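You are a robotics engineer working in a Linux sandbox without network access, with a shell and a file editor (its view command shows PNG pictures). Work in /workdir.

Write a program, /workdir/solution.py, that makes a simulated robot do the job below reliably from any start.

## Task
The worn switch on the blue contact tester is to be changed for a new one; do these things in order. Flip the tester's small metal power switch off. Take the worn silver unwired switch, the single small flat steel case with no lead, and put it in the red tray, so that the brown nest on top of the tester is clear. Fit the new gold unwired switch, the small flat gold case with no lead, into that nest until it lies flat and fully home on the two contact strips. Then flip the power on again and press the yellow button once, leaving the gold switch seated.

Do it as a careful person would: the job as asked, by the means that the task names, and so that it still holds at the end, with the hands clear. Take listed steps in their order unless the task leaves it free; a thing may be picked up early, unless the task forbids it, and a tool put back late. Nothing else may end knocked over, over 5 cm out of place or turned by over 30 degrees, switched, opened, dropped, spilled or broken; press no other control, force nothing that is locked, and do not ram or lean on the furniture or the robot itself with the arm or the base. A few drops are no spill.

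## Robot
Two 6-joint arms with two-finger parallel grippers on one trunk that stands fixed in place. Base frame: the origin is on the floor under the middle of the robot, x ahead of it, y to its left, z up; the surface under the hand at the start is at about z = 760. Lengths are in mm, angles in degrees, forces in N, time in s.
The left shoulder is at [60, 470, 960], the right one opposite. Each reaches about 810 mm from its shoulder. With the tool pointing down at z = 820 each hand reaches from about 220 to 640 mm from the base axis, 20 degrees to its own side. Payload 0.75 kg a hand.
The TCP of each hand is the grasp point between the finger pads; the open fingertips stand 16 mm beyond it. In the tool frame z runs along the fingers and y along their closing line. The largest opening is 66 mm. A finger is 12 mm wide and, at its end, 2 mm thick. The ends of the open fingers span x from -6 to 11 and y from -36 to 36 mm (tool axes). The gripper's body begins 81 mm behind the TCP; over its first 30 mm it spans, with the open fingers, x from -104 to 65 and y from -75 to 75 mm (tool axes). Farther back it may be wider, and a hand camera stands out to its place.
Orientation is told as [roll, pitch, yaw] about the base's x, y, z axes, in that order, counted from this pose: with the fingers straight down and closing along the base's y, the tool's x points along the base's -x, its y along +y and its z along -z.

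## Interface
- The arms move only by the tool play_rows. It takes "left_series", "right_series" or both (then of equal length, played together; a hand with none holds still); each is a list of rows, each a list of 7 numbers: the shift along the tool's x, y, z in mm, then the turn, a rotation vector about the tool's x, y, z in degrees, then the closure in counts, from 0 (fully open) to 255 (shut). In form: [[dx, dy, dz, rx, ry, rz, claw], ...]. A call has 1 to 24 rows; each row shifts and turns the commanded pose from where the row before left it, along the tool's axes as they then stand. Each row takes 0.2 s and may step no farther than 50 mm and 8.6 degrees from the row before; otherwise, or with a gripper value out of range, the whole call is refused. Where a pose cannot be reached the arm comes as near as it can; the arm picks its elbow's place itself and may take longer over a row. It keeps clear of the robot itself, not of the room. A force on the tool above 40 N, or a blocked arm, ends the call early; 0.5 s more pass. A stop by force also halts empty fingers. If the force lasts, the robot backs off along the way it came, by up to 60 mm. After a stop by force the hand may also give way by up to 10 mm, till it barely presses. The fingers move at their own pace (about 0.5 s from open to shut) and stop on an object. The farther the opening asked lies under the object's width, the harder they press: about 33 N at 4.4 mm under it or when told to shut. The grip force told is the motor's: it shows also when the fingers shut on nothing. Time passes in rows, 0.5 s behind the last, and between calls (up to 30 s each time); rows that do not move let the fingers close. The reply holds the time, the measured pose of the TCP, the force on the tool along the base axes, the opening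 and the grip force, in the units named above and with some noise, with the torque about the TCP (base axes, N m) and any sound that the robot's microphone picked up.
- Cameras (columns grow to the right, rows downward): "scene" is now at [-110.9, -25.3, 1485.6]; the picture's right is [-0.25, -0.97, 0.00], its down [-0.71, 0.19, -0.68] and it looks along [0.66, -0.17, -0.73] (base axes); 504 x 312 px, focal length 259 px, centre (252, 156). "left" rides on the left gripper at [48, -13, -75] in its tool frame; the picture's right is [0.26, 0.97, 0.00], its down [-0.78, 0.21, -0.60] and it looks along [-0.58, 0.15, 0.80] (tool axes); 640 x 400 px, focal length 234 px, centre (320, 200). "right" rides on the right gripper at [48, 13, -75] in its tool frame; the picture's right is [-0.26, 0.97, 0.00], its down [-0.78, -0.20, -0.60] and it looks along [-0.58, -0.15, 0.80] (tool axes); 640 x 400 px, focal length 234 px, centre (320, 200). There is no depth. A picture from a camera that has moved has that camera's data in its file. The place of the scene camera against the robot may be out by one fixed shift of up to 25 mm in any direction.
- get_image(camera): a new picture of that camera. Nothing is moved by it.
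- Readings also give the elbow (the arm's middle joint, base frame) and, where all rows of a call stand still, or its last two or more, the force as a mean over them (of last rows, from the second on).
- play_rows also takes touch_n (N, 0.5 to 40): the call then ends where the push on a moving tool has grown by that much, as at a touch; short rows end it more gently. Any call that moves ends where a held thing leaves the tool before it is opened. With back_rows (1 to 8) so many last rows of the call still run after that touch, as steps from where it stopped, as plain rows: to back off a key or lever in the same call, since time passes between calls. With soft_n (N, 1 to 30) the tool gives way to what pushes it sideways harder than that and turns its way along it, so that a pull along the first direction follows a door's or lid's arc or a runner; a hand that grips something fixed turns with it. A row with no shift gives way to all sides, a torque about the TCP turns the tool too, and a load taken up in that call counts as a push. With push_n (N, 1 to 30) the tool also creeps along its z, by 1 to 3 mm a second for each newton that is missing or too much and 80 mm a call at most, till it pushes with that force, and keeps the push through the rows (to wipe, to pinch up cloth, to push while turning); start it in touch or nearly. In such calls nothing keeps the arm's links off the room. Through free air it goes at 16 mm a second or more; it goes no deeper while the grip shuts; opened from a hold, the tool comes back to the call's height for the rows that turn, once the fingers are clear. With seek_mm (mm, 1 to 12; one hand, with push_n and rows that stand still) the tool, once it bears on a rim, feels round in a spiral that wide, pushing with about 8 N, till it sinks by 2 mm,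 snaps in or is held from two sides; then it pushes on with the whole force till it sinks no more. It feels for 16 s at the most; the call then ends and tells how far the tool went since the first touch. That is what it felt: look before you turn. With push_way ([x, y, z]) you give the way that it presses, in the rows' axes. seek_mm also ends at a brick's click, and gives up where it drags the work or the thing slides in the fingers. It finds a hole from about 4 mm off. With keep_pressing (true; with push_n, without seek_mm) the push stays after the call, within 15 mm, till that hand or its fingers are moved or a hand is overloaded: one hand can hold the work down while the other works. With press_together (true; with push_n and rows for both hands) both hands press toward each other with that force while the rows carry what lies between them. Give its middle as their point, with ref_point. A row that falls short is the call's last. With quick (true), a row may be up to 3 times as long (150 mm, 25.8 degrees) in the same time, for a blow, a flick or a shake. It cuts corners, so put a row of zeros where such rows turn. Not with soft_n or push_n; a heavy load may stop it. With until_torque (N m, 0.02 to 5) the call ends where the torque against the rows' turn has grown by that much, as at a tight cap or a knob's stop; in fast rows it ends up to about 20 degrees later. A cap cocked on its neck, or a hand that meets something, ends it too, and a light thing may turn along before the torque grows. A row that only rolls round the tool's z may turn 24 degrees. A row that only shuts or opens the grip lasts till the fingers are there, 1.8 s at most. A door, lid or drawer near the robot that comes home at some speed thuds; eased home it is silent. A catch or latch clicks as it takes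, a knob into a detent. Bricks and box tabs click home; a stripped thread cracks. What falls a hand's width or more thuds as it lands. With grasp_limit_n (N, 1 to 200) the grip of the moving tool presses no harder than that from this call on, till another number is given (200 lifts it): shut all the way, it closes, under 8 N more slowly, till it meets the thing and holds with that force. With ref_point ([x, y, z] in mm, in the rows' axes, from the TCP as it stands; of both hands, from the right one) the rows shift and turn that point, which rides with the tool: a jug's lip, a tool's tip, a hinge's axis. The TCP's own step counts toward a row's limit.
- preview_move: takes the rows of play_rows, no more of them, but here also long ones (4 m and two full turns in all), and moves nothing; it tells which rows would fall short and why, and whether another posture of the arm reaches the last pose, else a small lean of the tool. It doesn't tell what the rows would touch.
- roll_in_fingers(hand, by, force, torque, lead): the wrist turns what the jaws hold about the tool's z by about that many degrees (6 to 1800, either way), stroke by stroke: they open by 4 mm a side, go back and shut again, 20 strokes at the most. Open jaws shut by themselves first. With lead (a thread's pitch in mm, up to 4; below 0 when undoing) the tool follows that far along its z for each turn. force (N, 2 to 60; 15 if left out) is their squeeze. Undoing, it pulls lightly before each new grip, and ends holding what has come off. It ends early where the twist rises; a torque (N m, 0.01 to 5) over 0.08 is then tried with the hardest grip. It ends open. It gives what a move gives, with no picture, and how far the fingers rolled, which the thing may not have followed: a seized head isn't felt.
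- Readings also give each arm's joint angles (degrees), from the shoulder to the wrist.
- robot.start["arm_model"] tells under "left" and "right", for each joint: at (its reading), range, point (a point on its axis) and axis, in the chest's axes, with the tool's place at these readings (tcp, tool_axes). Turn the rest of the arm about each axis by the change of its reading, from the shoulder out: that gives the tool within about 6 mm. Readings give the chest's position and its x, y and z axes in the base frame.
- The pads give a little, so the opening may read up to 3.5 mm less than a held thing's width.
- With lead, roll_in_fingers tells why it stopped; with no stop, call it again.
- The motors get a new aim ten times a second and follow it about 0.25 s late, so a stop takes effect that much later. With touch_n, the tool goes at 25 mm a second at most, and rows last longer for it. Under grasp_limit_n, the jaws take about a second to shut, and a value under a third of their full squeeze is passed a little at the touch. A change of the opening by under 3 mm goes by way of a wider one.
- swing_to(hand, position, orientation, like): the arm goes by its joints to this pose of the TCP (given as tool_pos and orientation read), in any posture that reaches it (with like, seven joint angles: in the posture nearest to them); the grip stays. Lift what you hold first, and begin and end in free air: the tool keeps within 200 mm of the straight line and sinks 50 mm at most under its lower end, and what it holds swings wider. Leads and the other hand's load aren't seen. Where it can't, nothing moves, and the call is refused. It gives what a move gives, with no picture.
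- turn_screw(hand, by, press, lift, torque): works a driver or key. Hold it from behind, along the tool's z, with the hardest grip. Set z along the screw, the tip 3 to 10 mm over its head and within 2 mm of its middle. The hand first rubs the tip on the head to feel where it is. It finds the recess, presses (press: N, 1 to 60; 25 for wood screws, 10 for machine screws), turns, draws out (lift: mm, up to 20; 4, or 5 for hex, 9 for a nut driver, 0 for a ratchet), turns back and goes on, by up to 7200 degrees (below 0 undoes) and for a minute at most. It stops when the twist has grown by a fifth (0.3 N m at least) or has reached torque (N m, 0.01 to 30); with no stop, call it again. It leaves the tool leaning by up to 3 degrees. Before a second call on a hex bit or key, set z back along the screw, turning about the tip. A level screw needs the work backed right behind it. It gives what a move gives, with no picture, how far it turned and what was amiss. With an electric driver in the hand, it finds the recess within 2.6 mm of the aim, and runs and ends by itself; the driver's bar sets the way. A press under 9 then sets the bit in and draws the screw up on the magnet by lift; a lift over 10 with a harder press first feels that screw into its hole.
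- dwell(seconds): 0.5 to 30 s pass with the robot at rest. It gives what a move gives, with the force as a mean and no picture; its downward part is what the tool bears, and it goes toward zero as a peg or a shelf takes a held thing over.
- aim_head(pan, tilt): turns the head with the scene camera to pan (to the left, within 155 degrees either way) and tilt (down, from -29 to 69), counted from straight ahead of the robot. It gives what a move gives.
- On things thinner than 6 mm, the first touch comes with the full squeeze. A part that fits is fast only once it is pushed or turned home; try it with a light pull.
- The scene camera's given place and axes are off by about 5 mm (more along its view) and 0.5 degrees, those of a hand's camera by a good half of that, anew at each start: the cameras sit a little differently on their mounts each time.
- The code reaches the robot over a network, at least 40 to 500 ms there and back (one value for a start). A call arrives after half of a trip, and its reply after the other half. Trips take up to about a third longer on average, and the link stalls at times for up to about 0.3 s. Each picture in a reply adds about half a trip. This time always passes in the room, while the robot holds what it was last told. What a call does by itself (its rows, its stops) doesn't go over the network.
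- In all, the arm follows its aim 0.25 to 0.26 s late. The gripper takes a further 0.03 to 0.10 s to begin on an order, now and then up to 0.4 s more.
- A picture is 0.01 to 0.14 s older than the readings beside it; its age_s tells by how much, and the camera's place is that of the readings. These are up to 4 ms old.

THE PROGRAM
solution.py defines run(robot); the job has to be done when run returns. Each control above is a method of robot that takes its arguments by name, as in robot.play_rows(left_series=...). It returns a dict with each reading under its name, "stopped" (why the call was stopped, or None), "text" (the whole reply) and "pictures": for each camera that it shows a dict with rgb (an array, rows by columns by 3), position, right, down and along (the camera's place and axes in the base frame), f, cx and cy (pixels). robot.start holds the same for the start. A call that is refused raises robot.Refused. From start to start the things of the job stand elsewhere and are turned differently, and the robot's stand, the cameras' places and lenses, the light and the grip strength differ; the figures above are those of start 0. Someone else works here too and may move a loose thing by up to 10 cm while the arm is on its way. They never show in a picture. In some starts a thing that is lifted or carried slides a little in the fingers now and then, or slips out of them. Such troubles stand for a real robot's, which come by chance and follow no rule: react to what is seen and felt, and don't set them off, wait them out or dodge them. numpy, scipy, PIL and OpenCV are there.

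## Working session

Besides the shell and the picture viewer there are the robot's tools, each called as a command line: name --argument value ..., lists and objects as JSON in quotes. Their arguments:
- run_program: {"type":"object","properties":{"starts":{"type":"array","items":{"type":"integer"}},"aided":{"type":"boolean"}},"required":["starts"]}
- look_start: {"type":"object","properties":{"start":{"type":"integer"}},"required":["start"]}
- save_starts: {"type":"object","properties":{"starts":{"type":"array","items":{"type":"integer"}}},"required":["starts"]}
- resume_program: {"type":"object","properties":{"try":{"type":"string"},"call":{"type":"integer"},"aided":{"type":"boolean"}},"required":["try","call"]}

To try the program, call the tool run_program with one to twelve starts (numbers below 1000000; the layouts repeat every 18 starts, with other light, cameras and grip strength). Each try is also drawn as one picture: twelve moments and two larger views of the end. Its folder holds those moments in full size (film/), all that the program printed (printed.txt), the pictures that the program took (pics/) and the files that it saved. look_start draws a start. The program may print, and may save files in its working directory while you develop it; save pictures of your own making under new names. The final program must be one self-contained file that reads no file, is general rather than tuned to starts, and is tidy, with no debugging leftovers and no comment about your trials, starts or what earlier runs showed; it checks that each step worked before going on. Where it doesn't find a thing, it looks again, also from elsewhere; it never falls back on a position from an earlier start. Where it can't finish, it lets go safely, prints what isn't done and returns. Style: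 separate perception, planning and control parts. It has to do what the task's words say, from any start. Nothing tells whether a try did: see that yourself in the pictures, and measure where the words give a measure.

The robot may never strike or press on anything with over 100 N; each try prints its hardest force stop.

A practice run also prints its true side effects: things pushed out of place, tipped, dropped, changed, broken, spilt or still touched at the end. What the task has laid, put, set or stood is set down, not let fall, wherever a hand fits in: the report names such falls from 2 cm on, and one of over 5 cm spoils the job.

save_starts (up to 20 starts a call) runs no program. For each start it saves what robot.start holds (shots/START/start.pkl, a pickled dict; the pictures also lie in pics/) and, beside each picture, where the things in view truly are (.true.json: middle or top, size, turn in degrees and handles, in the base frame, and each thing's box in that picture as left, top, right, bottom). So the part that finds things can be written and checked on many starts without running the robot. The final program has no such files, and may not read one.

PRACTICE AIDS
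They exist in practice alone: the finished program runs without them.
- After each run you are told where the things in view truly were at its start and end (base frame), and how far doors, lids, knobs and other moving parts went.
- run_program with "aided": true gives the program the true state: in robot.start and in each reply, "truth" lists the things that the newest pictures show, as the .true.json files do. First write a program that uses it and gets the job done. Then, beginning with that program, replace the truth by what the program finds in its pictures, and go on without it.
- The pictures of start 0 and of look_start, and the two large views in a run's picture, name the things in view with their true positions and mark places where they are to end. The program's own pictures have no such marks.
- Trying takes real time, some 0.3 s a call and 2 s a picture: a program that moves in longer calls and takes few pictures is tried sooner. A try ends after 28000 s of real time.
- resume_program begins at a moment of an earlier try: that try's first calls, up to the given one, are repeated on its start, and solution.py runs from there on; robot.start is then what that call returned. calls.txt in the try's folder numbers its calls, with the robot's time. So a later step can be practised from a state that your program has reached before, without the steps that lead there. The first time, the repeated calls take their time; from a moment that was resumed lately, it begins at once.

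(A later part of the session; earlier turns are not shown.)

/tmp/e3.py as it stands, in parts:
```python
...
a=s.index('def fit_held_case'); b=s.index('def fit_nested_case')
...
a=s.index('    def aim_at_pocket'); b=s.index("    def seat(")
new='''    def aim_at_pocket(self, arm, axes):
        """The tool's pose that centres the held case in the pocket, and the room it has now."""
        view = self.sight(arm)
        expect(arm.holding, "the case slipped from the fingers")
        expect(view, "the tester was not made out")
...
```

```bash
cd /workdir; sed -n 160,262p src/b_perception.py; cat dev/lib.py
```

```text
            here = view.project(points)
            miss = ((edges - here) * normals).sum(1)
            gain = np.column_stack([((view.project(points + 0.1 * axis) - here) * normals).sum(1)
                                    for axis in np.eye(3)]) / 0.1
            jacobian = np.hstack([gain, np.radians(np.cross(points - pose.p, gain))])
            weighted = jacobian.T * (found / (1 + (miss / scale) ** 2) ** 2)
            change += np.linalg.solve(weighted @ jacobian + stiffness,
                                      weighted @ miss - stiffness @ change)
            pose = start.displaced(change)
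    return Fit(pose, outline, view.sees(pixels), found & (abs(miss) < 0.5 * reach))


def distinct_best(scores, places, count, apart):
    """Indices of up to count top scores whose places lie apart from one another."""
    scores, chosen = np.array(scores, float), []
    while len(chosen) < count and np.isfinite(scores).any():
        chosen.append(int(np.nanargmax(scores)))
        scores[length(places - places[chosen[-1]]) < apart] = np.nan
    return chosen


def plan_view(view, height, pitch):
    """The bench as seen from above at this height: places, log colours and what is in sight."""
    xs, ys = np.arange(150, 800, pitch), np.arange(-550, 550, pitch)
    places = np.stack(np.meshgrid(xs, ys, [height], indexing="ij"), -1)[:, :, 0]
    pixels = view.project(places)
    return places, view.sample(view.log, pixels), view.sees(pixels)


def summits(places, relief, least):
    """The places of a relief's peaks that rise above least, highest first."""
    peaks = (relief == maximum_filter(relief, 7)) & (relief > least)
    return places[peaks][np.argsort(-relief[peaks])]


def find_spots(view, height, tint, size, count):
    """Places at this height where a patch of about this size stands out in this tint."""
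    places, colours, seen = plan_view(view, height, size / 8)
    value = colours @ np.float32(tint)
    relief = cv2.GaussianBlur(value, (0, 0), 2.0) - cv2.GaussianBlur(value, (0, 0), 7.0)
    return summits(places, relief * seen, 0.02)[:count]


def find_novelties(before, after):
    """Places on the bench where a view shows detail that an earlier one from there does not."""
    places, _, _ = plan_view(before, BENCH_Z + 4, 4.0)
    old, new = (cv2.GaussianBlur(length(view.sample(view.detail, before.project(places))),
                                 (0, 0), 2.5) for view in (before, after))
    return summits(places, new - 1.5 * maximum_filter(old, 3), 0.012)


# ---- the fingers ---------------------------------------------------------------------

def fit_fingers(view, tool, opening):
    """Where the open fingers are in a view whose camera was placed by the nominal mount.

    Returns their pose and the share of their outline that lies on edges.
    """
    parts = [Part(corners, PLAIN) for corners in both_fingers(FINGER_END, opening)]
    outline = trace_outline(view, tool, parts, 4)
    outline = Outline(*(column[outline.points[:, 2] > -9.4] for column in outline))
    offsets = lattice((10, 10, 10), 1.0) @ tool.R.T
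    evidence = probe(view, tool, outline, offsets, 0.7, full=0.4)
    scores = np.nanmean(evidence, 1) - 0.0005 * length(offsets) ** 2
    best = None
    for index in distinct_best(scores, offsets, 6, 3.0):
        fit = fit_pose(view, parts, tool.shifted(offsets[index]), [3, 3, 3, 0.4, 0.4, 0.4],
                       (6, 4, 3, 2, 2), spacing=3)
        real = fit.outline.points[:, 2] > -9.4
        shares = [fit.matched[real & (fit.outline.sides == side)].mean()
                  for side in np.unique(fit.outline.sides[real])]
        if best is None or np.mean(shares) > best[1]:
            best = fit.pose, np.mean(shares)
    return best


# ---- the tester ----------------------------------------------------------------------

def part_scores(evidence, outline):
    """Mean evidence of each part, with hidden points counting as none."""
    return np.stack([np.nan_to_num(evidence[:, outline.parts == part]).mean(1)
                     for part in np.unique(outline.parts)], 1)


def search_tester(view):
    """Rough poses of the tester in a view, from its button or its nest; likeliest first."""
    offsets = lattice((6, 6, 0), 3.0)
    level = BENCH_Z + RIM_HEIGHT - 4
    seeds = [(spot, BUTTON_TOP * [1, 1, 0]) for spot in find_spots(view, level, WARM, 24, 8)]
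    seeds += [(spot, np.zeros(3)) for spot in find_spots(view, level, RED, 50, 5)]
    scores, poses = [], []
    for spot, feature in seeds:
        for yaw in range(-90, 91, 6):
            pose = Pose.level(spot + 4 * UP - turn(UP * yaw) @ feature, yaw)
            outline = trace_outline(view, pose, TESTER_PARTS, 3)
            panel, _, nest, knob = part_scores(probe(view, pose, outline, offsets, 4.0), outline).T
            score = np.minimum(nest, knob) + np.minimum(2 * panel, nest)
            scores.append(score.max())
            poses.append(pose.shifted(offsets[score.argmax()]))
    best = distinct_best(scores, np.array([pose.p for pose in poses]), 3, 60.0)
    return [fit_pose(view, TESTER_PARTS, poses[index], [8, 8, 0, 0, 0, 5], (3, 2, 2), 2).pose
            for index in best if scores[index] > 0.6]

import glob,pickle,json,sys,time
exec(''.join(open(f).read() for f in sorted(glob.glob('/workdir/src/[a-z]_*.py'))))
np.set_printoptions(suppress=True,linewidth=170,precision=2)
def start(s): return pickle.load(open(f'/workdir/shots/{s}/start.pkl','rb'))
def truth(s):
    T={}
    for c in ['scene','left','right']:
        for t in json.load(open(f'/workdir/shots/{s}/pics/000_{c}.true.json'))['things']:
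            n=t['name']
            if n=='unwired switch': n='gold' if t['centre'][2]<800 else 'silver'
            T[n]=t
    return T
def read_pose(r,h): return Pose(r[h+'_tool_pos'],Rotation.from_euler('xyz',r[h+'_orientation'],degrees=True).as_matrix()@FINGERS_DOWN)
def draw(view,fits,s=2):
    im=cv2.resize(view.rgb.astype(np.uint8),None,fx=s,fy=s,interpolation=cv2.INTER_CUBIC)
    for f in fits:
        for q,a,m in zip(view.project(f.pose.place(f.outline.points)),f.seen,f.matched):
            if abs(q).max()<5000: cv2.circle(im,(int((q[0]+.5)*s),int((q[1]+.5)*s)),1,(0,255,0) if m else (255,0,255) if a else (0,128,255),-1)
    return im
```

```bash
cd /workdir; python3 - <<'E'
import cv2,numpy as np
r='runs/041_start99/pics/'
ims=[cv2.resize(cv2.imread(r+n+'_scene.png'),None,fx=1.5,fy=1.5,interpolation=cv2.INTER_CUBIC) for n in ('005','023','041','055')]
cv2.imwrite('dev/a.png',np.vstack([np.hstack(ims[:2]),np.hstack(ims[2:])]))
ims=[cv2.resize(cv2.imread(r+n+'_left.png')[::-1,::-1].copy(),None,fx=.75,fy=.75,interpolation=cv2.INTER_AREA) for n in ('009','012','016','020','025','028','031','033','035')]
cv2.imwrite('dev/b.png',np.vstack([np.hstack(ims[i:i+3]) for i in (0,3,6)]))
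r='runs/041_start98/pics/'
ims=[cv2.imread(r+n+'_right.png')[::-1,::-1].copy() for n in ('099','101','111','114')]
cv2.imwrite('dev/c.png',np.vstack([np.hstack(ims[:2]),np.hstack(ims[2:])]))
E
```

```text
(no output)
```

View /workdir/dev/a.png

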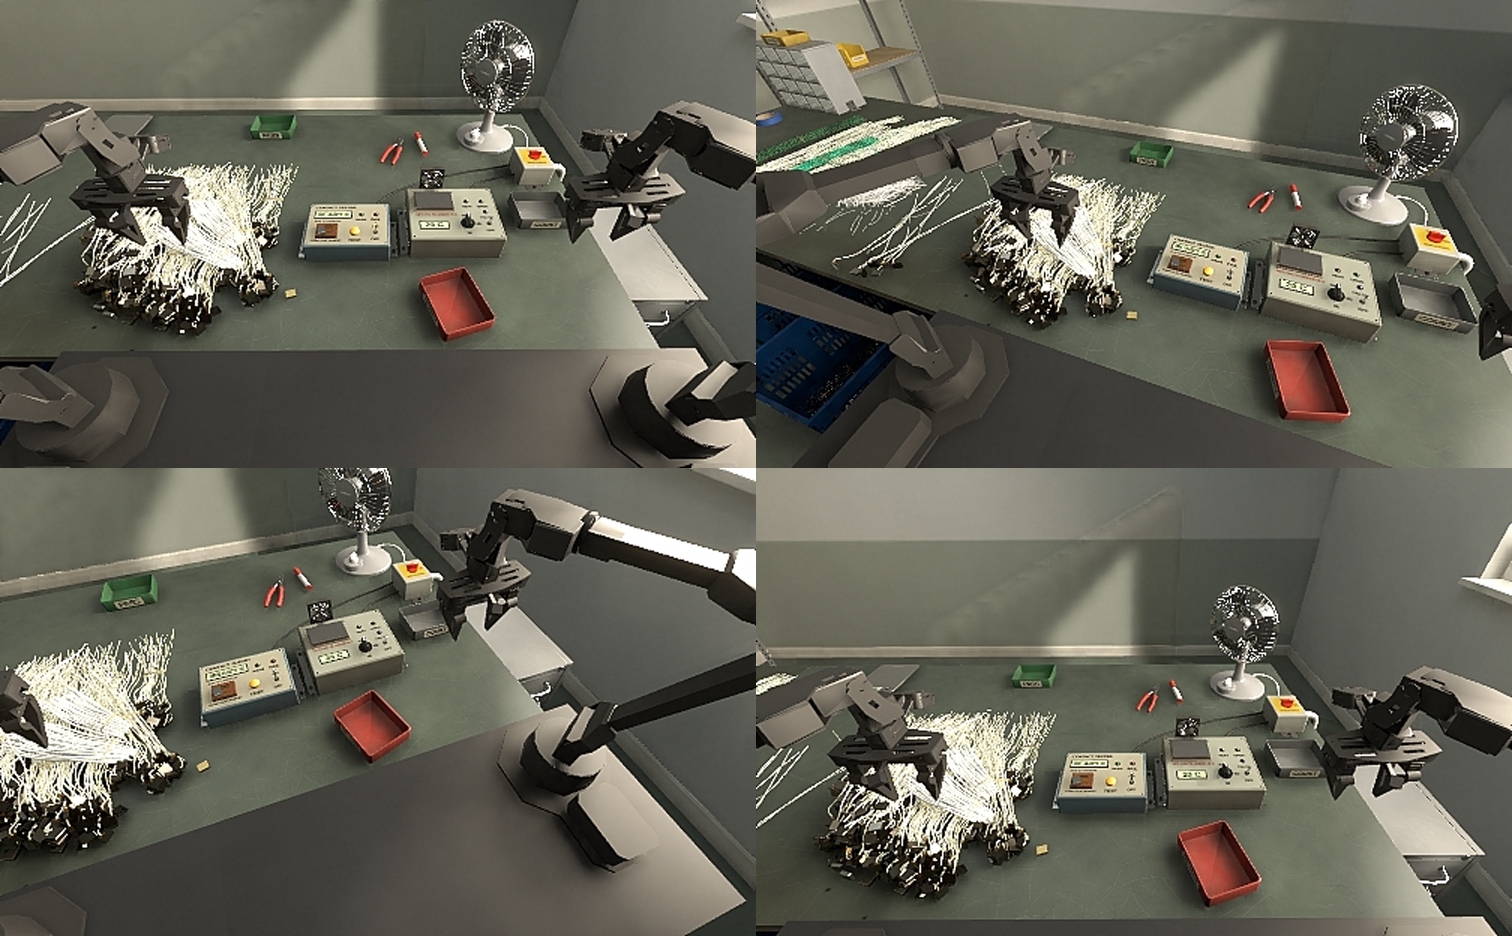

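View /workdir/dev/b.png

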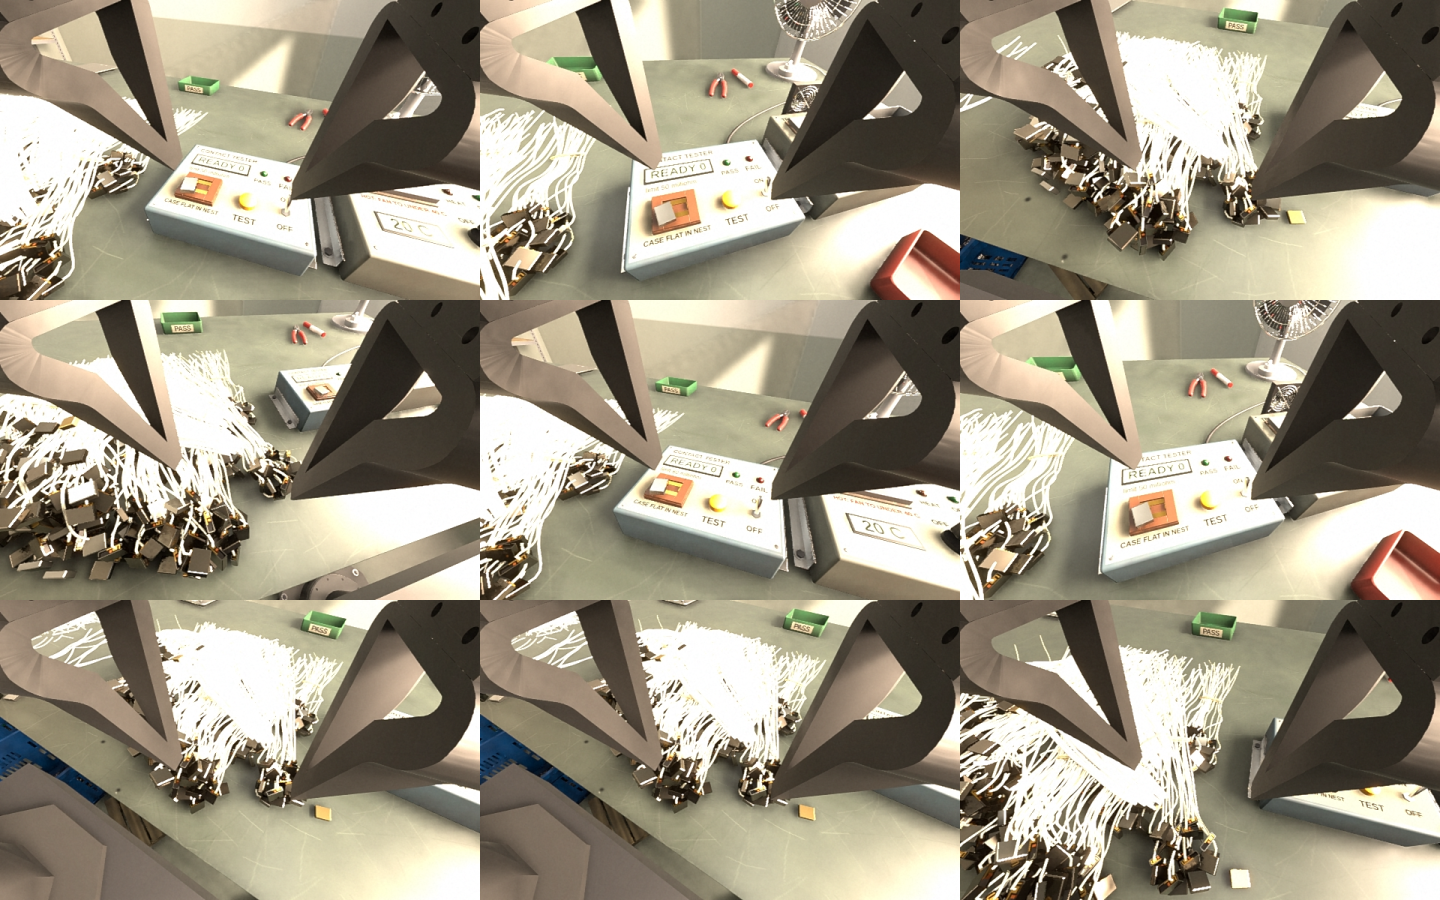

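View /workdir/dev/c.png

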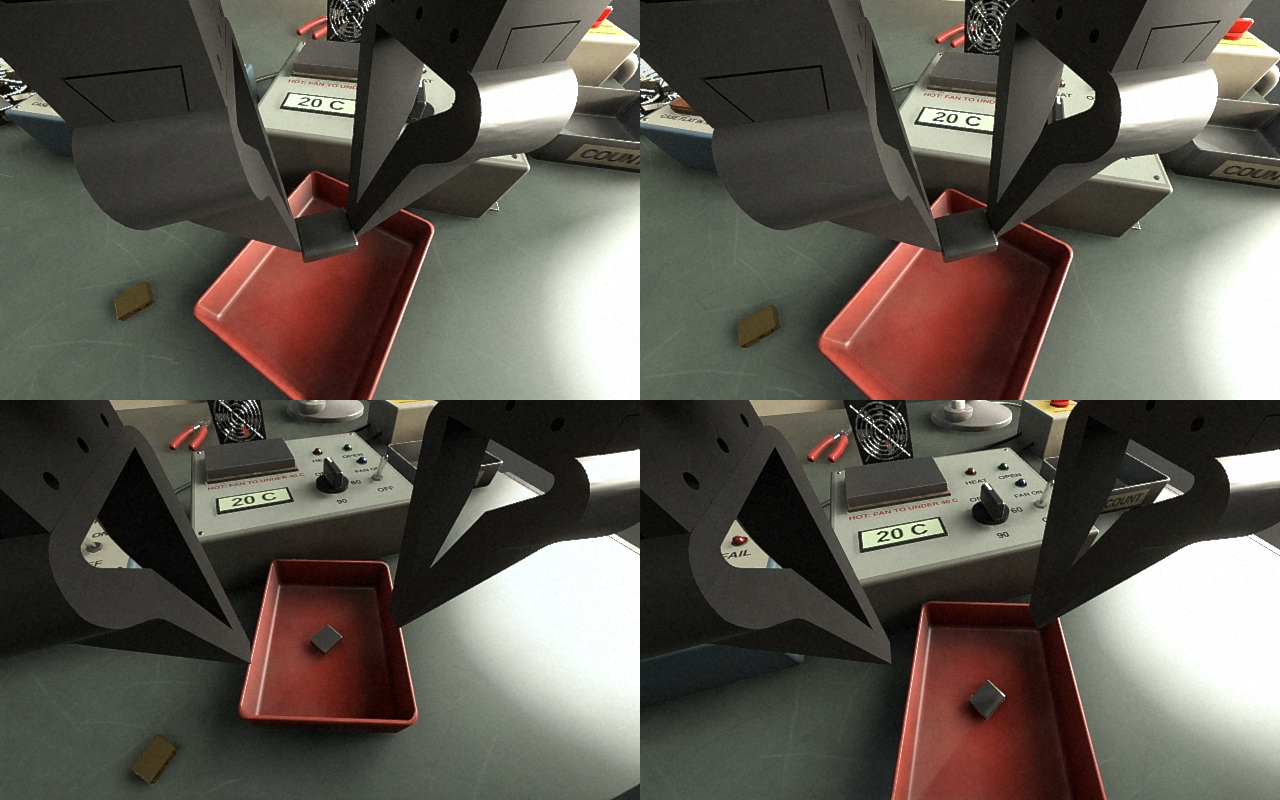

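```bash
cd /workdir; cat src/d_control.py; cat runs/041_start99/pics/009_left.json; cat dev/z_debug.py
```

```text
# ======================================================================================
# Control
# ======================================================================================

class Calibration:
    """How an arm's true pose departs from its readings, learnt from sightings of the tester.

    The unknowns are the zeros of the six joints, the camera's seat on the hand and the place of
    the shoulder.  An error is a shift and a turn of the hand, in base axes.
    """

    SPREAD = np.array([2.5, 0.5, 0.5, 2, 2, 2, 2, 2, 2, 0.3, 0.3, 0.3, 18, 18, 2])
    NOISE = np.array([1, 1, 1, 0.25, 0.25, 0.25])

    def __init__(self, chain):
        self.chain, self.sightings = chain, []
        self.unknowns, self.covariance = np.zeros(15), np.diag(self.SPREAD ** 2)
        self.remainder = np.zeros(6)

    def sensitivity(self, joints):
        tool, jacobian = self.chain.forward(joints)
        return np.hstack([jacobian, np.kron(np.eye(2), tool.R), np.eye(6, 3)])

    def error(self, joints):
        return self.sensitivity(joints) @ self.unknowns + self.remainder

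    def doubt(self, joints):
        """How far (mm) the hand may truly be from where it is reckoned to be."""
        gain = self.sensitivity(joints)[:3]
        return min(45.0, 3 + 2.5 * np.trace(gain @ self.covariance @ gain.T) ** 0.5)

    def learn(self, joints, error):
        """Fit the unknowns anew to all sightings, giving little weight to stray ones."""
        self.sightings.append((self.sensitivity(joints) / self.NOISE[:, None], error / self.NOISE))
        gains, errors = map(np.array, zip(*self.sightings))
        weights = np.ones(len(errors))
        for _ in range(5):
            self.covariance = np.linalg.inv(np.einsum("n,nij,nik", weights, gains, gains)
                                            + np.diag(self.SPREAD ** -2))
            self.unknowns = self.covariance @ np.einsum("n,nij,ni", weights, gains, errors)
            weights = 1 / (1 + ((gains @ self.unknowns - errors) ** 2).mean(1) / 2)
        self.remainder += error - self.error(joints)


class Arm:
    """One arm: its true pose as far as the pictures have told it, and moves in that frame."""

    def __init__(self, robot, side):
        self.robot, self.side = robot, side
        self.chain = Chain(robot.start, side)
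        self.calibration = Calibration(self.chain)
        self.clicks = 0
        self.take_in(robot.start)
        self.aim, self.closure = self.joints, 0
        self.load, self.origin = None, None
        self.fingertips = np.zeros(3)
        self.mount = self.reading.inverse() @ camera_pose(robot.start["pictures"][side])
        self.portraits = [robot.start["pictures"][side]["rgb"]]
        self.rest = stance(np.array([270, self.chain.shoulder[1] * 0.75, BENCH_Z + 280]), 0, 0)

    # ---- what is known of the arm ----

    def take_in(self, reply):
        angles = Rotation.from_euler("xyz", reply[f"{self.side}_orientation"], degrees=True)
        self.reading = Pose(reply[f"{self.side}_tool_pos"], angles.as_matrix() @ FINGERS_DOWN)
        self.joints = self.chain.inverse(
            self.reading, np.array(reply[f"{self.side}_joint angles"])[Chain.USED])
        self.error = self.calibration.error(self.joints)
        self.opening, self.force = reply[f"{self.side}_width"], reply[f"{self.side}_force"]
        self.clicks += "click" in str(reply.get("heard"))

    @property
    def hand(self):
        """The frame that carries the camera; the fingers stand a little off it."""
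        return self.reading.displaced(self.error)

    @property
    def pose(self):
        return self.hand @ Pose(self.fingertips)

    @property
    def camera(self):
        return self.mount.p - self.fingertips

    @property
    def holding(self):
        return self.closure == 255 and self.opening > 3.0

    @property
    def parked(self):
        return length(self.pose.p - self.rest.p) < 40

    def as_reading(self, pose):
        """The reading that stands for a true pose, going by the error in the present posture."""
        return (pose @ Pose(-self.fingertips)).displaced(-self.error)

    def reading_at(self, pose):
        """The reading that stands for a true pose, going by the error in the posture there."""
        error = self.calibration.error(self.chain.posture(self.as_reading(pose)))
        return (pose @ Pose(-self.fingertips)).displaced(-error)

    def correct(self, correction):
        """Learn from a correction that carries the hand from its reckoned pose to its true one."""
        self.error = self.reading.displacement_to(correction @ self.hand)
        self.calibration.learn(self.joints, self.error)

    def correct_height(self, rise):
        self.calibration.remainder[2] += rise
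        self.error = self.calibration.error(self.joints)

    def look(self):
        """A view from the hand's camera; the first few also tell how it sits to the fingers."""
        calibrating = self.closure == 0 and len(self.portraits) < 5
        if calibrating:
            self.take_in(self.robot.dwell(seconds=1.0))
        picture = self.robot.get_image(camera=self.side)["pictures"][self.side]
        if calibrating:
            self.calibrate(picture)
        self.reading = camera_pose(picture) @ self.mount.inverse()
        view = View(picture, self.hand @ self.mount)
        view.hide([self.pose.place(finger) for hull in FINGER_HULLS
                   for finger in both_fingers(hull, self.opening)])
        return view

    def calibrate(self, picture):
        """In the mean of several pictures the room blurs while the open fingers stay sharp."""
        self.portraits.append(picture["rgb"])
        blend = View({**picture, "rgb": np.mean(self.portraits, axis=0)}, self.mount)
        fingers, share = fit_fingers(blend, Pose([0, 0, 0]), FULL_OPENING)
        if share > 0.7:
            self.fingertips = fingers.place(TIP) - TIP

    # ---- moves ----

    def leverage(self, joints):
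        """How far the tool sinks (mm) for a degree of the shoulder."""
        return -self.chain.forward(joints)[1][2, 1]

    def sinking(self, depth):
        """The turn of the shoulder alone that lowers the tool by depth."""
        return np.array([0, depth / self.leverage(self.joints), 0, 0, 0, 0])

    def within_backlash(self, slack, joints):
        """Friction holds each joint up to so far behind its command; most of all the shoulder,
        and the more so the farther it reaches."""
        most = np.array([0.14, 0.6 + self.leverage(joints) / 17.5, 0.5, 0.13, 0.24, 0.18])
        return np.clip(slack, -most, most)

    def play(self, rows):
        """Play rows; False if they were cut short."""
        for first in range(0, len(rows), 24):
            series = [[*map(float, row), self.closure] for row in rows[first:first + 24]]
            reply = self.robot.play_rows(**{f"{self.side}_series": series})
            self.take_in(reply)
            if reply["stopped"] or any("out of reach" in key for key in reply):
                self.aim = self.joints
                return False
        return True

    def command(self, aims, pressing=False):
        """Lead the motors' aim through these joint postures; False if it was cut short."""
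        poses = [self.chain.forward(aim)[0] for aim in (self.aim, *aims)]
        self.aim = aims[-1]
        whole = self.play([row for step in zip(poses, poses[1:]) for row in rows_between(*step)])
        if not pressing:
            self.aim = self.joints + self.within_backlash(self.aim - self.joints, self.joints)
        return whole

    def trace(self, goals):
        """Joint postures along straight lines through the goals, slowing into each."""
        path, here, joints = [], self.reading, self.joints
        for goal in goals:
            end = self.chain.posture(goal)
            count = max(length(goal.p - here.p) / 28, abs(end - joints).max() / 6)
            shares = np.linspace(0, 1, int(count) + 2)[1:]
            if count > 0.5:
                shares = np.r_[shares[:-1], 1 - np.array([0.4, 0.1, 0]) / len(shares)]
            for share in shares:
                guess = joints + share * (end - joints)
                pose = Pose(here.p + share * (goal.p - here.p), self.chain.forward(guess)[0].R)
                path.append(self.chain.inverse(self.chain.within_reach(pose), guess))
            here, joints = goal, end
        return path

    def move(self, *goals, press=0.0):
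        """Go through the goals in one sweep, taking up the joints' backlash on the way.

        With press the shoulder is then told to sink so many mm more, which the soft arm turns
        into about as many newtons on what it meets.
        """
        joints, slack, aims = self.joints, self.aim - self.joints, []
        for posture in self.trace([self.reading_at(goal) for goal in goals]):
            slack = self.within_backlash(slack, posture) + 12 * (posture - joints)
            joints, slack = posture, self.within_backlash(slack, posture)
            aims.append(joints + slack)
        if press:
            aims.append(aims[-1] + self.sinking(press))
        return self.command(aims, pressing=press > 0)

    def nudge(self, goal):
        """Make a small correction without the shoulder, whose friction lets it move only in
        jumps of several mm; the tool's lean gives a little instead."""
        target, weights = self.as_reading(goal), np.array([1, 1, 1, 0.4, 0.4, 0.4])
        error = self.reading.displacement_to(target)
        jacobian = self.chain.forward(self.joints)[1] * [1, 0, 1, 1, 1, 1]
        step = np.linalg.lstsq(weights[:, None] * jacobian, weights * error, rcond=None)[0]
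        return self.command([self.joints + step + self.within_backlash(12 * step, self.joints)])

    def settle(self, goal, across=1.5, upright=2.5):
        """Move to a goal and correct until the tool is within these distances of it; False if
        the arm was stopped."""
        for _ in range(6):
            miss = self.pose.p - goal.p
            far = length(miss) > 8 or length(turn_between(self.pose.R, goal.R)) > 3
            if not far and length(miss[:2]) <= across and abs(miss[2]) <= upright:
                break
            if not (self.move if far else self.nudge)(goal):
                return False
        return True

    def travel(self, goal):
        """Go to a goal over everything on the bench; False if the arm was stopped on the way."""
        here = self.pose
        if length((goal.p - here.p)[:2]) < 15 and length(turn_between(here.R, goal.R)) < 12:
            return self.move(goal)
        return self.move(*[raised(end) for end in (here, goal) if raised(end).p[2] > end.p[2] + 5],
                         goal)

    def touch_down(self, goal, doubt):
        """Sink to a goal, and up to doubt (mm) beyond, until something bears the tool, then ease
        off; returns by how much the tool has risen again, or None if nothing bore it."""
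        press = 6.0 * min(1.0, self.leverage(self.joints) / 6) ** 2  # a folded arm is stiffer
        borne = False
        for depth in np.arange(0, doubt + 1, 5.0):
            lower = goal.shifted(-depth * UP)
            if not self.move(lower, press=press):
                break
            height, borne = self.pose.p[2], self.force[2] > 24
            if not borne and height > lower.p[2] - 2.5:
                self.command([self.aim + self.sinking(press)], pressing=True)
                borne = self.pose.p[2] > height - 1.5
            if borne:
                break
        lowest = self.pose.p[2]
        self.command([self.joints])
        return max(0.0, self.pose.p[2] - lowest) if borne else None

    def grip(self, opening):
        closure = round(255 * (1 - opening / FULL_OPENING))
        if closure != self.closure:
            self.closure = closure
            self.play([np.zeros(6)])

    def park(self):
        for _ in range(3):
            if not self.parked:
                self.travel(self.rest)


def rows_between(start, end):
    """The fewest rows (without closure) that take a command from one pose to another."""
    twist = Rotation.from_matrix(start.R.T @ end.R).as_rotvec(degrees=True)
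    count = 1 + int(max(length(end.p - start.p) / 49, length(twist) / 8.5))
    return [np.r_[(end.p - start.p) @ start.R @ turn(twist * step / count), twist] / count
            for step in range(count)]
{"position": [338.6, 49.6, 1025.8], "right": [-0.2454, 0.9671, -0.0678], "down": [0.5325, 0.1929, 0.8242], "along": [0.8101, 0.1661, -0.5622], "f": 234.0, "cx": 320.0, "cy": 200.0, "age_s": 0.036}

# ---- dev only ----
import pickle as _pk, functools as _ft, builtins as _b
np.set_printoptions(suppress=True,linewidth=200,precision=1)
_LOG=[]; _T=[]; _S={}
def _d(*a): _T.append(' '.join(str(x) for x in a))
def print(*a): _d('PRINT',*a); _b.print(*a) if not str(a[0]).startswith('done') else None
def _P(p): return 'None' if p is None else f'{p.p} y{p.yaw:.1f} t{p.tilt:.1f}'
def _tip(a):
    W=_S['job'].workplace
    p=a.pose.place(TIP); return f"{a.side[0]} tip{p if W is None else W.tester.local(p)} h{heading_of(a.pose):.0f} l{a.pose.tilt:.0f} w{a.opening}"
def _wrap(owner,name,after=None,before=None):
    f=owner[name] if isinstance(owner,dict) else getattr(owner,name)
    def g(*a,**k):
        if before: before(*a,**k)
        r=f(*a,**k)
        if after: after(r,*a,**k)
        return r
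    owner.__setitem__(name,g) if isinstance(owner,dict) else setattr(owner,name,g)
class _Lite:
    def __init__(s,v): s.rgb,s.pose,s.focal,s.centre=v.rgb.astype(np.uint8),v.pose,v.focal,v.centre
def _look(v,a):
    _S['n']+=1
    for e in _LOG[:-3]:
        if isinstance(e['view'],View): e['view']=_Lite(e['view'])
    _LOG.append(dict(view=v,n=_S['n'],side=a.side,arm=a,tool_cam=v.pose.inverse()@a.pose,opening=a.opening,truth=_S.get('truth')))
    _d(f' look#{len(_LOG)-1}',_tip(a))
def _take(r,a,reply):
    if reply.get('stopped') or any('out of reach' in k for k in reply): _d('  STOP',reply.get('stopped'),[k for k in reply if 'reach' in k],reply[a.side+'_force'])
    snd=[(k,reply[k]) for k in reply if 'sound' in k or 'heard' in k]
    if snd: _d('  SOUND',snd)
    _S['clock']=reply['clock']; _S['F']=reply[a.side+'_force']
def _loc(p):
    W=_S['job'].workplace; return _P(p if W is None or p is None else W.tester.inverse()@p)
def _true():
    T=_S.get('truth') or []; n=[t for t in T if t['name']=='tester nest']; c=[t for t in T if t['name']=='unwired switch']
    if not(n and c): return ''
    d=min(([*(np.array(t['centre'])-n[0]['top']-[0,0,6]),t['tilt']] for t in c),key=lambda d:np.abs(d[:2]).sum()); return f'TRUE{np.array(d)}'
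_G=globals()
_wrap(Arm,'look',_look); _wrap(Arm,'take_in',_take)
_wrap(Arm,'calibrate',lambda r,a,p:_d('  fingers',a.side,a.fingertips,'mount err',(a.reading.inverse()@camera_pose(p)).p-a.mount.p))
_wrap(Arm,'correct',None,lambda a,e:_d('  correct',e.place(a.pose.p)-a.pose.p,turn_between(np.eye(3),e.R),f'doubt {a.calibration.doubt(a.joints):.0f}'))
_wrap(Arm,'correct_height',None,lambda a,e:_d(f'  correct z {e:.1f}'))
_LAG=[]
_cmd=Arm.command
def _command(a,aims,pressing=False):
    j0,a0=a.joints.copy(),a.aim.copy(); r=_cmd(a,aims,pressing)
    _LAG.append(dict(side=a.side,j0=j0,a0=a0,aims=np.array(aims),j1=a.joints.copy(),lev=a.leverage(a.joints),pressing=pressing,ok=r,holding=a.holding)); return r
Arm.command=_command
_wrap(Arm,'move',lambda r,a,*g,**k:_d(f'   move t{_S["clock"]}',_tip(a),'miss',a.pose.p-g[-1].p,k or '',_S['F'] if k else ''))
_wrap(Arm,'nudge',lambda r,a,g:_d(f'   move nudge t{_S["clock"]}',_tip(a),'miss',a.pose.p-g.p))
_wrap(Arm,'touch_down',lambda r,a,g,d:_d('  touch',r))
_wrap(Arm,'grip',lambda r,a,o:_d('  grip',round(o),_tip(a)))
_wrap(_G,'track_tester',lambda r,v,e,d:_d('  TRACK FAIL',d) if r is None else None)
_wrap(_G,'find_tray',lambda r,*a:_d('  tray',_loc(r)))
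_wrap(_G,'find_cases',lambda r,v,c,s:r and _d('  cases',round(c[2]),*[f'| {_loc(x.pose)} q{x.quality:.2f} {x.metal} {"" if x.alone else "crowded"}' for x in sorted(r,key=lambda x:-x.quality)[:2]]))
_wrap(_G,'find_cases',None,lambda v,c,s:_LOG[-1].setdefault('calls',[]).append((c,s)))
_wrap(_G,'fit_held_case',lambda r,v,t,g:_d('  held',g.p,'->',r.p,turn_between(g.R,r.R),'KEPT' if r is g else '',_loc(t@r),_true()))
_wrap(_G,'fit_nested_case',lambda r,v,t,*a:_d('  nested',_loc(r[1]),f'{r[0]:.2f}'))
_wrap(_G,'seating_margin',lambda r,v,t:_d(f'  seated room {r:.2f}',_true()))
_wrap(_G,'read_display',lambda r,*a:_d('  ink',None if r is None else f'{np.nanpercentile(r,90):.2f} seen {np.isfinite(r).mean():.2f}'))
_wrap(_G,'same_text',lambda r,a,b:_d('  corr',np.corrcoef(a[np.isfinite(a+b)],b[np.isfinite(a+b)])[0,1]))
_wrap(_G,'plan_transfer',lambda r,*a:_d('PLAN',f'{r[0].cost:.0f}',r[0].arm and (r[0].arm.side,round(heading_of(r[0].pose)),round(r[0].pose.tilt),'skew',round(wrap(heading_of(r[0].pose)-a[2].pose.yaw,90))),'direct' if r[1] is a[3] else 'handover'))
_wrap(Job,'locate',lambda r,*a:_d('FOUND',_loc(r[0].pose),f'q{r[0].quality:.2f}',r[0].metal))
for _n in('locate','lay_in_tray','lay_aside','flip_lever','press_button','pick','seat','let_go','gold_is_seated','unburden','topple'):
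    _wrap(Job,_n,None,lambda *a,_n=_n,**k:_d(_n.upper(),*[x for x in a if isinstance(x,str)]))
_wrap(Job,'__init__',None,lambda j,r:_S.update(job=j,n=0))
_run=run
class _Rob:
    def __init__(s,r): s._r=r
    def __getattr__(s,n): return getattr(s._r,n)
    def get_image(s,**k):
        r=s._r.get_image(**k); _S['truth']=[t for t in r.get('truth',[]) if t['name'] in('unwired switch','tester nest','parts tray')]; return r
def run(robot):
    _S['truth0']=robot.start.get('truth')
    try: _run(_Rob(robot))
    finally:
        open('trace.txt','w').write('\n'.join(_T)+'\n')
        W=_S['job'].workplace
        out=[dict(rgb=e['view'].rgb.astype(np.uint8),pose=(e['view'].pose.p,e['view'].pose.R),f=e['view'].focal,c=e['view'].centre,tool_cam=(e['tool_cam'].p,e['tool_cam'].R),opening=e['opening'],side=e['side'],truth=e['truth'],calls=e.get('calls',[])) for e in _LOG]
        _pk.dump(_LAG,open('lag.pkl','wb')); _pk.dump(out,open('log.pkl','wb')); _pk.dump(W and (W.tester.p,W.tester.R),open('tester.pkl','wb'))
_wrap(_G,'plan_toppling',lambda r,a,W,c:_d('PLANTOPPLE',f'{r.cost:.0f}',r.arm and (r.arm.side,round(heading_of(r.pose)),round(r.pose.tilt),W.tester.local(r.pose.place(TIP))),_loc(c)))
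_wrap(_G,'find_oddments',lambda r,*a:r and _d('  odd',*[_loc(p) for p in r]))
_wrap(Job,'novelties',lambda r,j,o:_d('NOVELTIES',[np.round(p[:2]).tolist() for p in r]))
_wrap(Job,'locate',None,lambda j,m,t:_d('  leads',[np.round(j.tester.local(p)[:2]).tolist() for p in j.leads[m]]))
```

```bash
cd /workdir; cat src/c_planning.py; ls dev; ls runs/*/log.pkl | wc -l; du -sh runs; nproc
```

```text
# ======================================================================================
# Planning
# ======================================================================================

TRAVEL_Z = BENCH_Z + 115.0
GRASP_OPENING = 48.0
LEANS = (0, 8, 16, 24, 32)
SKEWS = (0, -15, 15, -30, 30, 45)
AWKWARD, MOST_CROWDING, LAST_RESORT = 60.0, 100.0, 400.0  # on the scale of the costs below
TRAY_GIVE = 10.0  # as a last resort, a hand in the light tray may come this much nearer its walls

# Where a case may be set down: spots for the middle of its underside, each with a cost, the
# yaws that it may have there, and by how much it may tilt as it touches down.
Site = namedtuple("Site", "spots yaws tilts")
Option = namedtuple("Option", "cost arm pose")


class Chain:
    """The kinematics of one arm, in the frame of its motors' readings."""

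    USED = [0, 1, 3, 4, 5, 6]

    def __init__(self, start, side):
        model = start["arm_model"][side]
        chest = Pose(start["chest position"], np.array(start["chest axes"], float).T)
        axes = np.array(model["axis"], float)[self.USED] @ chest.R.T
        self.axes = axes / length(axes)[:, None]
        self.points = chest.place(model["point"])[self.USED]
        self.home = np.array(model["at"], float)[self.USED]
        tool_axes = Rotation.from_matrix(np.array(model["tool_axes"], float).T).as_matrix()
        self.tool = chest @ Pose(model["tcp"], tool_axes)
        self.shoulder, elbow, wrist = self.points[[1, 2, 4]]
        self.wrist = self.tool.local(wrist)
        self.arm_length = length(elbow - self.shoulder) + length(wrist - elbow)

    def forward(self, joints):
        """The tool's pose and its Jacobian (mm and degrees per degree)."""
        carried, axes, points = Pose([0, 0, 0]), [], []
        for axis, point, R in zip(self.axes, self.points,
                                  turn(self.axes * (joints - self.home)[:, None])):
            axes.append(carried.R @ axis)
            points.append(carried.place(point))
            carried = carried @ Pose(point - R @ point, R)
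        tool = carried @ self.tool
        return tool, np.hstack([np.radians(np.cross(axes, tool.p - points)), axes]).T

    def spare_reach(self, pose):
        return self.arm_length - length(pose.place(self.wrist) - self.shoulder)

    def within_reach(self, pose):
        """The pose, drawn in towards the shoulder if it would stretch the arm too far."""
        outwards = pose.place(self.wrist) - self.shoulder
        return pose.shifted(outwards / length(outwards) * min(0, self.spare_reach(pose) - 6))

    def inverse(self, pose, guess):
        """The joints near guess that give this pose."""
        joints = np.array(guess, float)
        for _ in range(40):
            tool, jacobian = self.forward(joints)
            error = tool.displacement_to(pose)
            if abs(error).max() < 0.02:
                break
            step = np.linalg.solve(jacobian.T @ jacobian + 1e-4 * np.eye(6), jacobian.T @ error)
            joints += step / max(1.0, abs(step).max() / 20)
        return wrap(joints)

    def posture(self, pose):
        """The joints for a pose with the elbow up and the forearm hardly rolled."""
        guess = self.home.copy()
        guess[0] += self.axes[0, 2] * wrap(self.outwards(pose) - self.outwards(self.tool))
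        guess[5] += bearing(self.forward(guess)[0].R[:, 1]) - bearing(pose.R[:, 1])
        return self.inverse(self.within_reach(pose), guess)

    def outwards(self, pose):
        return bearing(pose.place(self.wrist) - self.shoulder)


class Workplace:
    """What stands on the bench, as far as it bears on where cases lie and hands fit."""

    def __init__(self, tester, tray, clutter):
        self.tester, self.tray = tester, tray
        self.clutter = cKDTree(clutter[:, :2])

    def over_tester(self, points, margin=0.0):
        return between(self.tester.local(points), HOUSING_X, HOUSING_Y, margin)

    def over_nest(self, points, margin=0.0):
        return (abs(self.tester.local(points)[..., :2]) < NEST_HALF + margin).all(-1)

    def over_tray(self, points, margin=0.0):
        return (abs(self.tray.local(points)[..., :2]) < TRAY_HALF + margin).all(-1)

    def over_pocket(self, point):
        """Whether a case that has its middle here lies about in the pocket."""
        return abs(self.tester.local(point)[:2]).max() < 4.5

    def in_clutter(self, points, margin):
        return np.less(self.clutter.query(points[..., :2])[0], margin)

    def support(self, point):
        """Height of what a case would lie on at this point, leaving the pocket aside."""
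        if self.over_tester(point):
            return self.tester.p[2] + (0 if self.over_nest(point) else PANEL_Z)
        return BENCH_Z + (TRAY_FLOOR if self.over_tray(point) else 0)

    def relief(self, points, margin, give=0.0):
        """Height of the tallest obstacle within margin of each point, with the tray's walls
        reckoned to give way outwards by so much."""
        local, rim = self.tester.local(points), self.tester.p[2]
        tray_walls = (self.over_tray(points, give + margin)
                      & ~self.over_tray(points, give - 7 - margin))
        lever_top = rim + LEVER_PIVOT[2] + LEVER_LENGTH
        obstacles = [
            (length((local - LEVER_PIVOT)[..., :2]) < 9 + margin, lever_top),
            (between(local, HEATER_X, HEATER_Y, margin), rim + HEATER_Z),
            (length((local - BUTTON_TOP)[..., :2]) < 12 + margin, rim),
            (self.over_nest(points, margin), rim),
            (self.over_tester(points, margin), rim + PANEL_Z),
            (tray_walls, BENCH_Z + TRAY_HEIGHT)]
        return np.select(*zip(*obstacles), BENCH_Z)

    def open_floor(self, point, margin=0.0):
        """Whether a point lies over the bench or the tray's floor, this far from all walls."""
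        local = self.tester.local(point)
        return (self.relief(point, margin) <= BENCH_Z and local[0] > BENCH_FRONT_X + margin
                and not between(local, SLOT_X, SLOT_Y, 0))

    def crowding(self, points, give=0.0):
        """A cost for how far these points of a hand reach into or near other things."""
        depths = [np.clip(self.relief(points, margin, give) - points[:, 2], 0, 10).max()
                  for margin in (4, 9, 16)]
        wires = self.in_clutter(points, 10) & (points[:, 2] < BENCH_Z + 75)
        return np.dot(depths, [20, 4, 1]) + 150 * wires.mean()

    def nest_site(self):
        yaws = self.tester.yaw + np.array([90, 270])
        return Site([(self.tester.place(POCKET_Z * UP), 0)], yaws, [0])

    def tray_site(self):
        offsets = lattice((1, 1, 0), 1.0) * [30, 16, 0]
        spots = list(zip(self.tray.place(offsets + TRAY_FLOOR * UP), length(offsets) / 4))
        return Site(spots, np.arange(0, 360, 30), [0, -12, 12])

    def handover_site(self, other_case):
        """Free spots of the bench between the two arms."""
        points = lattice((45, 105, 0), 15.0) + [345, 15, BENCH_Z]
        room = np.minimum(self.clutter.query(points[:, :2])[0], length(points - other_case))
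        costs = np.maximum(0, 80 - room) + abs(points[:, 1]) / 10 + abs(points[:, 0] - 335) / 5
        for margin in (20, 40, 60, 80):
            costs += 25 * (self.over_tray(points, margin) | self.over_tester(points, margin))
        return Site([(points[index], 0) for index in np.argsort(costs)[:2]], [90, 270], [0])


def hand_points(opening):
    """Points of the fingers and the gripper's body, in the tool's frame."""
    edges = [TIP + share * (FINGER_HULLS[0][2:] - TIP) for share in (0.15, 0.3, 0.5, 0.75, 1)]
    finger = np.vstack([FINGER_HULLS[0][:2] + [0, 2, 0], *edges, FINGER_HULLS[1]])
    return np.vstack([*both_fingers(finger, opening), GRIPPER_BODY])


SHUT_HAND, RELEASING_HAND = hand_points(0.0), hand_points(32.0)
GRASPING_HAND = np.vstack([hand_points(GRASP_OPENING), RELEASING_HAND, SIGHT_LINE])


def stance(point, heading, lean):
    """The tool's pose with the fingertips' lowest edge on the level of point and centred there.

    The camera is behind the fingers as seen along heading, the closing line is level and across
    it, and the fingertips lean ahead by lean.
    """
    axes = turn(UP * heading) @ turn([0, -lean, 0]) @ FINGERS_DOWN
    return Pose(point + UP * TIP_HALF_WIDTH * abs(axes[2, 0]) - axes @ TIP, axes)


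def heading_of(pose):
    return wrap(bearing(pose.R[:, 1]) - 90)


def raised(pose):
    """The pose drawn back along the fingers until they are clear of everything on the bench."""
    shortfall = max(0.0, TRAVEL_Z - pose.place(TIP)[2])
    return pose.shifted(pose.R[:, 2] * shortfall / pose.R[2, 2])


def trunk_gap(pose):
    """How much nearer to the robot's trunk a hand at this pose could come."""
    return pose.place([0, 0, -120])[0] - np.interp(abs(heading_of(pose)), (0, 40), (212, 234))


def strain(arm, pose):
    """A cost for a posture: a stretched arm is unsteady, and a leaning or turned hand sees less."""
    reading = arm.as_reading(pose)
    spare, gap = arm.chain.spare_reach(reading), trunk_gap(reading)
    roll = abs(wrap(heading_of(pose) - arm.chain.outwards(reading)))
    if spare < 12 or gap < 0 or roll > 150:
        return np.inf
    return (max(0, 65 - spare, spare - 270) ** 2 / 40 + max(0, 20 - gap) + pose.tilt ** 2 / 50
            + heading_of(pose) ** 2 / 800 + roll / 15)


def cheapest(options):
    return min(options, key=lambda option: option.cost, default=Option(np.inf, None, None))


def plan_setting_down(arm, workplace, site, twist, lean):
    """How to set down a case that was gripped with this lean and twist (heading less its yaw)."""
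    options = []
    for (spot, cost), yaw, tilt in product(site.spots, site.yaws, site.tilts):
        if 0 <= lean + tilt <= LEANS[-1] + 1:
            pose = stance(spot, yaw + twist, lean + tilt)
            options.append(Option(cost + abs(tilt) / 2 + strain(arm, pose), arm, pose))
    best = cheapest([])
    for cost, _, pose in sorted(options, key=lambda option: option.cost):
        if cost < best.cost:
            crowding = workplace.crowding(pose.place(RELEASING_HAND))
            best = cheapest([best, Option(cost + crowding, arm, pose)])
    return best


def plan_delivery(arm, workplace, site):
    """The tool's pose that sets the case in this arm's hand down at a site, or None."""
    hand = arm.load.inverse()
    pose = plan_setting_down(arm, workplace, site, heading_of(hand), min(hand.tilt, LEANS[-1])).pose
    if pose is None:
        return None
    return pose.shifted(pose.R @ (TIP - arm.load.p) - UP * TIP_HALF_WIDTH * abs(pose.R[2, 0]))


def plan_grasp(arms, workplace, case, site, shunned=(), skews=(0,)):
    """The arm and grasp that best take a case to a site.

    Shunned grasps have failed before; skews are the angles at which the pads may meet the case.
    """
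    options = []
    for skew, lean, arm, twist in product(skews, LEANS, arms, (0, 90, 180, 270)):
        pose = stance(np.r_[case.p[:2], workplace.support(case.p)], case.yaw + twist + skew, lean)
        failures = sum(length(turn_between(pose.R, axes)) < 30 for axes in shunned)
        cost = strain(arm, pose) + 40 * failures + 8 * abs(skew)
        if cost < cheapest(options).cost:
            crowding = workplace.crowding(pose.place(GRASPING_HAND))
            if crowding >= MOST_CROWDING and workplace.over_tray(case.p):
                crowding = workplace.crowding(pose.place(GRASPING_HAND), TRAY_GIVE)
                cost += LAST_RESORT
            cost += crowding if crowding < MOST_CROWDING else np.inf
        if cost < cheapest(options).cost:
            cost += plan_setting_down(arm, workplace, site, twist, lean).cost
            options.append(Option(cost, arm, pose))
    return cheapest(options)


def plan_transfer(arms, workplace, sighting, goal, handover, shunned):
    """A grasp and a site: the goal itself, or the handover site if going direct is too awkward
    or the case has to be tipped onto its face there."""
    case, on_edge = sighting.pose, sighting.metal == ON_EDGE
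    direct = cheapest([]) if on_edge else plan_grasp(arms, workplace, case, goal, shunned)
    if direct.cost > AWKWARD:
        stopover = plan_grasp(arms, workplace, case, handover, shunned, SKEWS)
        onward = plan_grasp(arms, workplace, Pose.level(handover.spots[0][0], 90), goal)
        if stopover.cost + onward.cost + 30 < direct.cost:
            return stopover, handover
    return direct, goal


def plan_toppling(arms, workplace, case):
    """Where the shut fingertips best begin a stroke across a case that stands on its edge; the
    stroke ends as far beyond the case."""
    options = []
    for arm, way, heading, lean in product(arms, (-22, 22), range(-90, 91, 15), LEANS):
        stroke = [stance(case.place([0, y, 9]), heading, lean) for y in np.linspace(-way, way, 4)]
        cost = max(strain(arm, pose) for pose in stroke[::3])
        if cost < cheapest(options).cost:
            crowding = max(workplace.crowding(pose.place(SHUT_HAND)) for pose in stroke)
            if crowding < MOST_CROWDING:
                options.append(Option(cost + crowding, arm, stroke[0]))
    return cheapest(options)


def search_pattern(leads):
    """Points to look at for a lost thing: the leads, round the first, then all over the bench."""
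    leads = np.array(leads)
    likely = leads[distinct_best(-np.arange(len(leads)), leads, 4, 30.0)]
    around = leads[0] + np.array([[55, 0, 0], [-70, 0, 0], [20, 90, 0], [20, -90, 0], [110, 0, 0]])
    everywhere = lattice((70, 280, 0), 70.0)[::2] + [340, 30, BENCH_Z]
    return [*likely, *around, *sorted(everywhere, key=lambda point: length(point - leads[0]))]


def plan_vantage(arms, target, height, swing=0.0, holding=False):
    """A pose this high over target from which the camera sees it between the open fingers, or
    beneath what they hold; swing turns the view for a look from elsewhere."""
    options = []
    for arm, lean, heading in product(arms, range(0, 51, 10), range(-60, 61, 15)):
        pose = stance(target, heading, lean)
        sight = pose.R @ (TIP + [30 if holding else 6, 0, 0] - arm.camera)
        pose = pose.shifted(sight * max(height, TRAVEL_Z - target[2]) / sight[2])
        pose = pose.shifted([max(0, 15 - trunk_gap(arm.as_reading(pose))), 0, 0])
        options.append(Option(strain(arm, pose) + abs(heading - swing) / 2.5, arm, pose))
    return cheapest(options)


def plan_touch(arms, point, headings):
    """The easiest way to bring the fingertips to a point, with one of these headings."""
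    poses = [stance(point, heading, lean) for heading in headings for lean in range(0, 41, 5)]
    return cheapest(Option(strain(arm, pose), arm, pose) for arm in arms for pose in poses)
a.png
b.png
ba.py
base.py
build.sh
c.png
cams.pkl
cams2.pkl
cols.npy
crop.py
crop2.py
crop3.py
data.py
ed.py
err.pkl
expA.py
expB.py
expC.py
expD.py
expE.py
expF.py
fing.py
fitm.py
held_data.py
hyp.npy
id0.pkl
id1.pkl
kin.py
last.py
left.png
lib.py
lint.py
m2.py
mlog.py
mock.py
mont.py
mount.pkl
nest_data.py
o6.txt
right.png
scene_m0.png
scene_m1.png
sight.pkl
sum.sh
summ.py
t1.py
t10.py
t11.py
t12.py
t13.py
t14.py
t15.py
t16.py
t17.py
t18.py
t19.py
t2.py
t20.py
t21.py
t22.py
t23.py
t24.py
t25.py
t26.py
t3.py
t30.py
t31.py
t32.py
t33.py
t34.py
t35.py
t36.py
t37.py
t38.py
t39.py
t4.py
t40.py
t41.py
t42.py
t43.py
t44.py
t45.py
t46.py
t47.py
t48.py
t49.py
t5.py
t50.py
t51.py
t52.py
t53.py
t54.py
t55.py
t56.py
t57.py
t58.py
t59.py
t6.py
t60.py
t61.py
t62.py
t63.py
t64.py
t65.py
t66.py
t67.py
t7.py
t8.py
t9.py
tr.sh
trays.pkl
z_debug.py
z_drop.py
z_edge.py
z_exp1.py
z_exp2.py
z_exp3.py
z_exp4.py
z_far.py
z_wall.py
139
8.7G	runs
2
```

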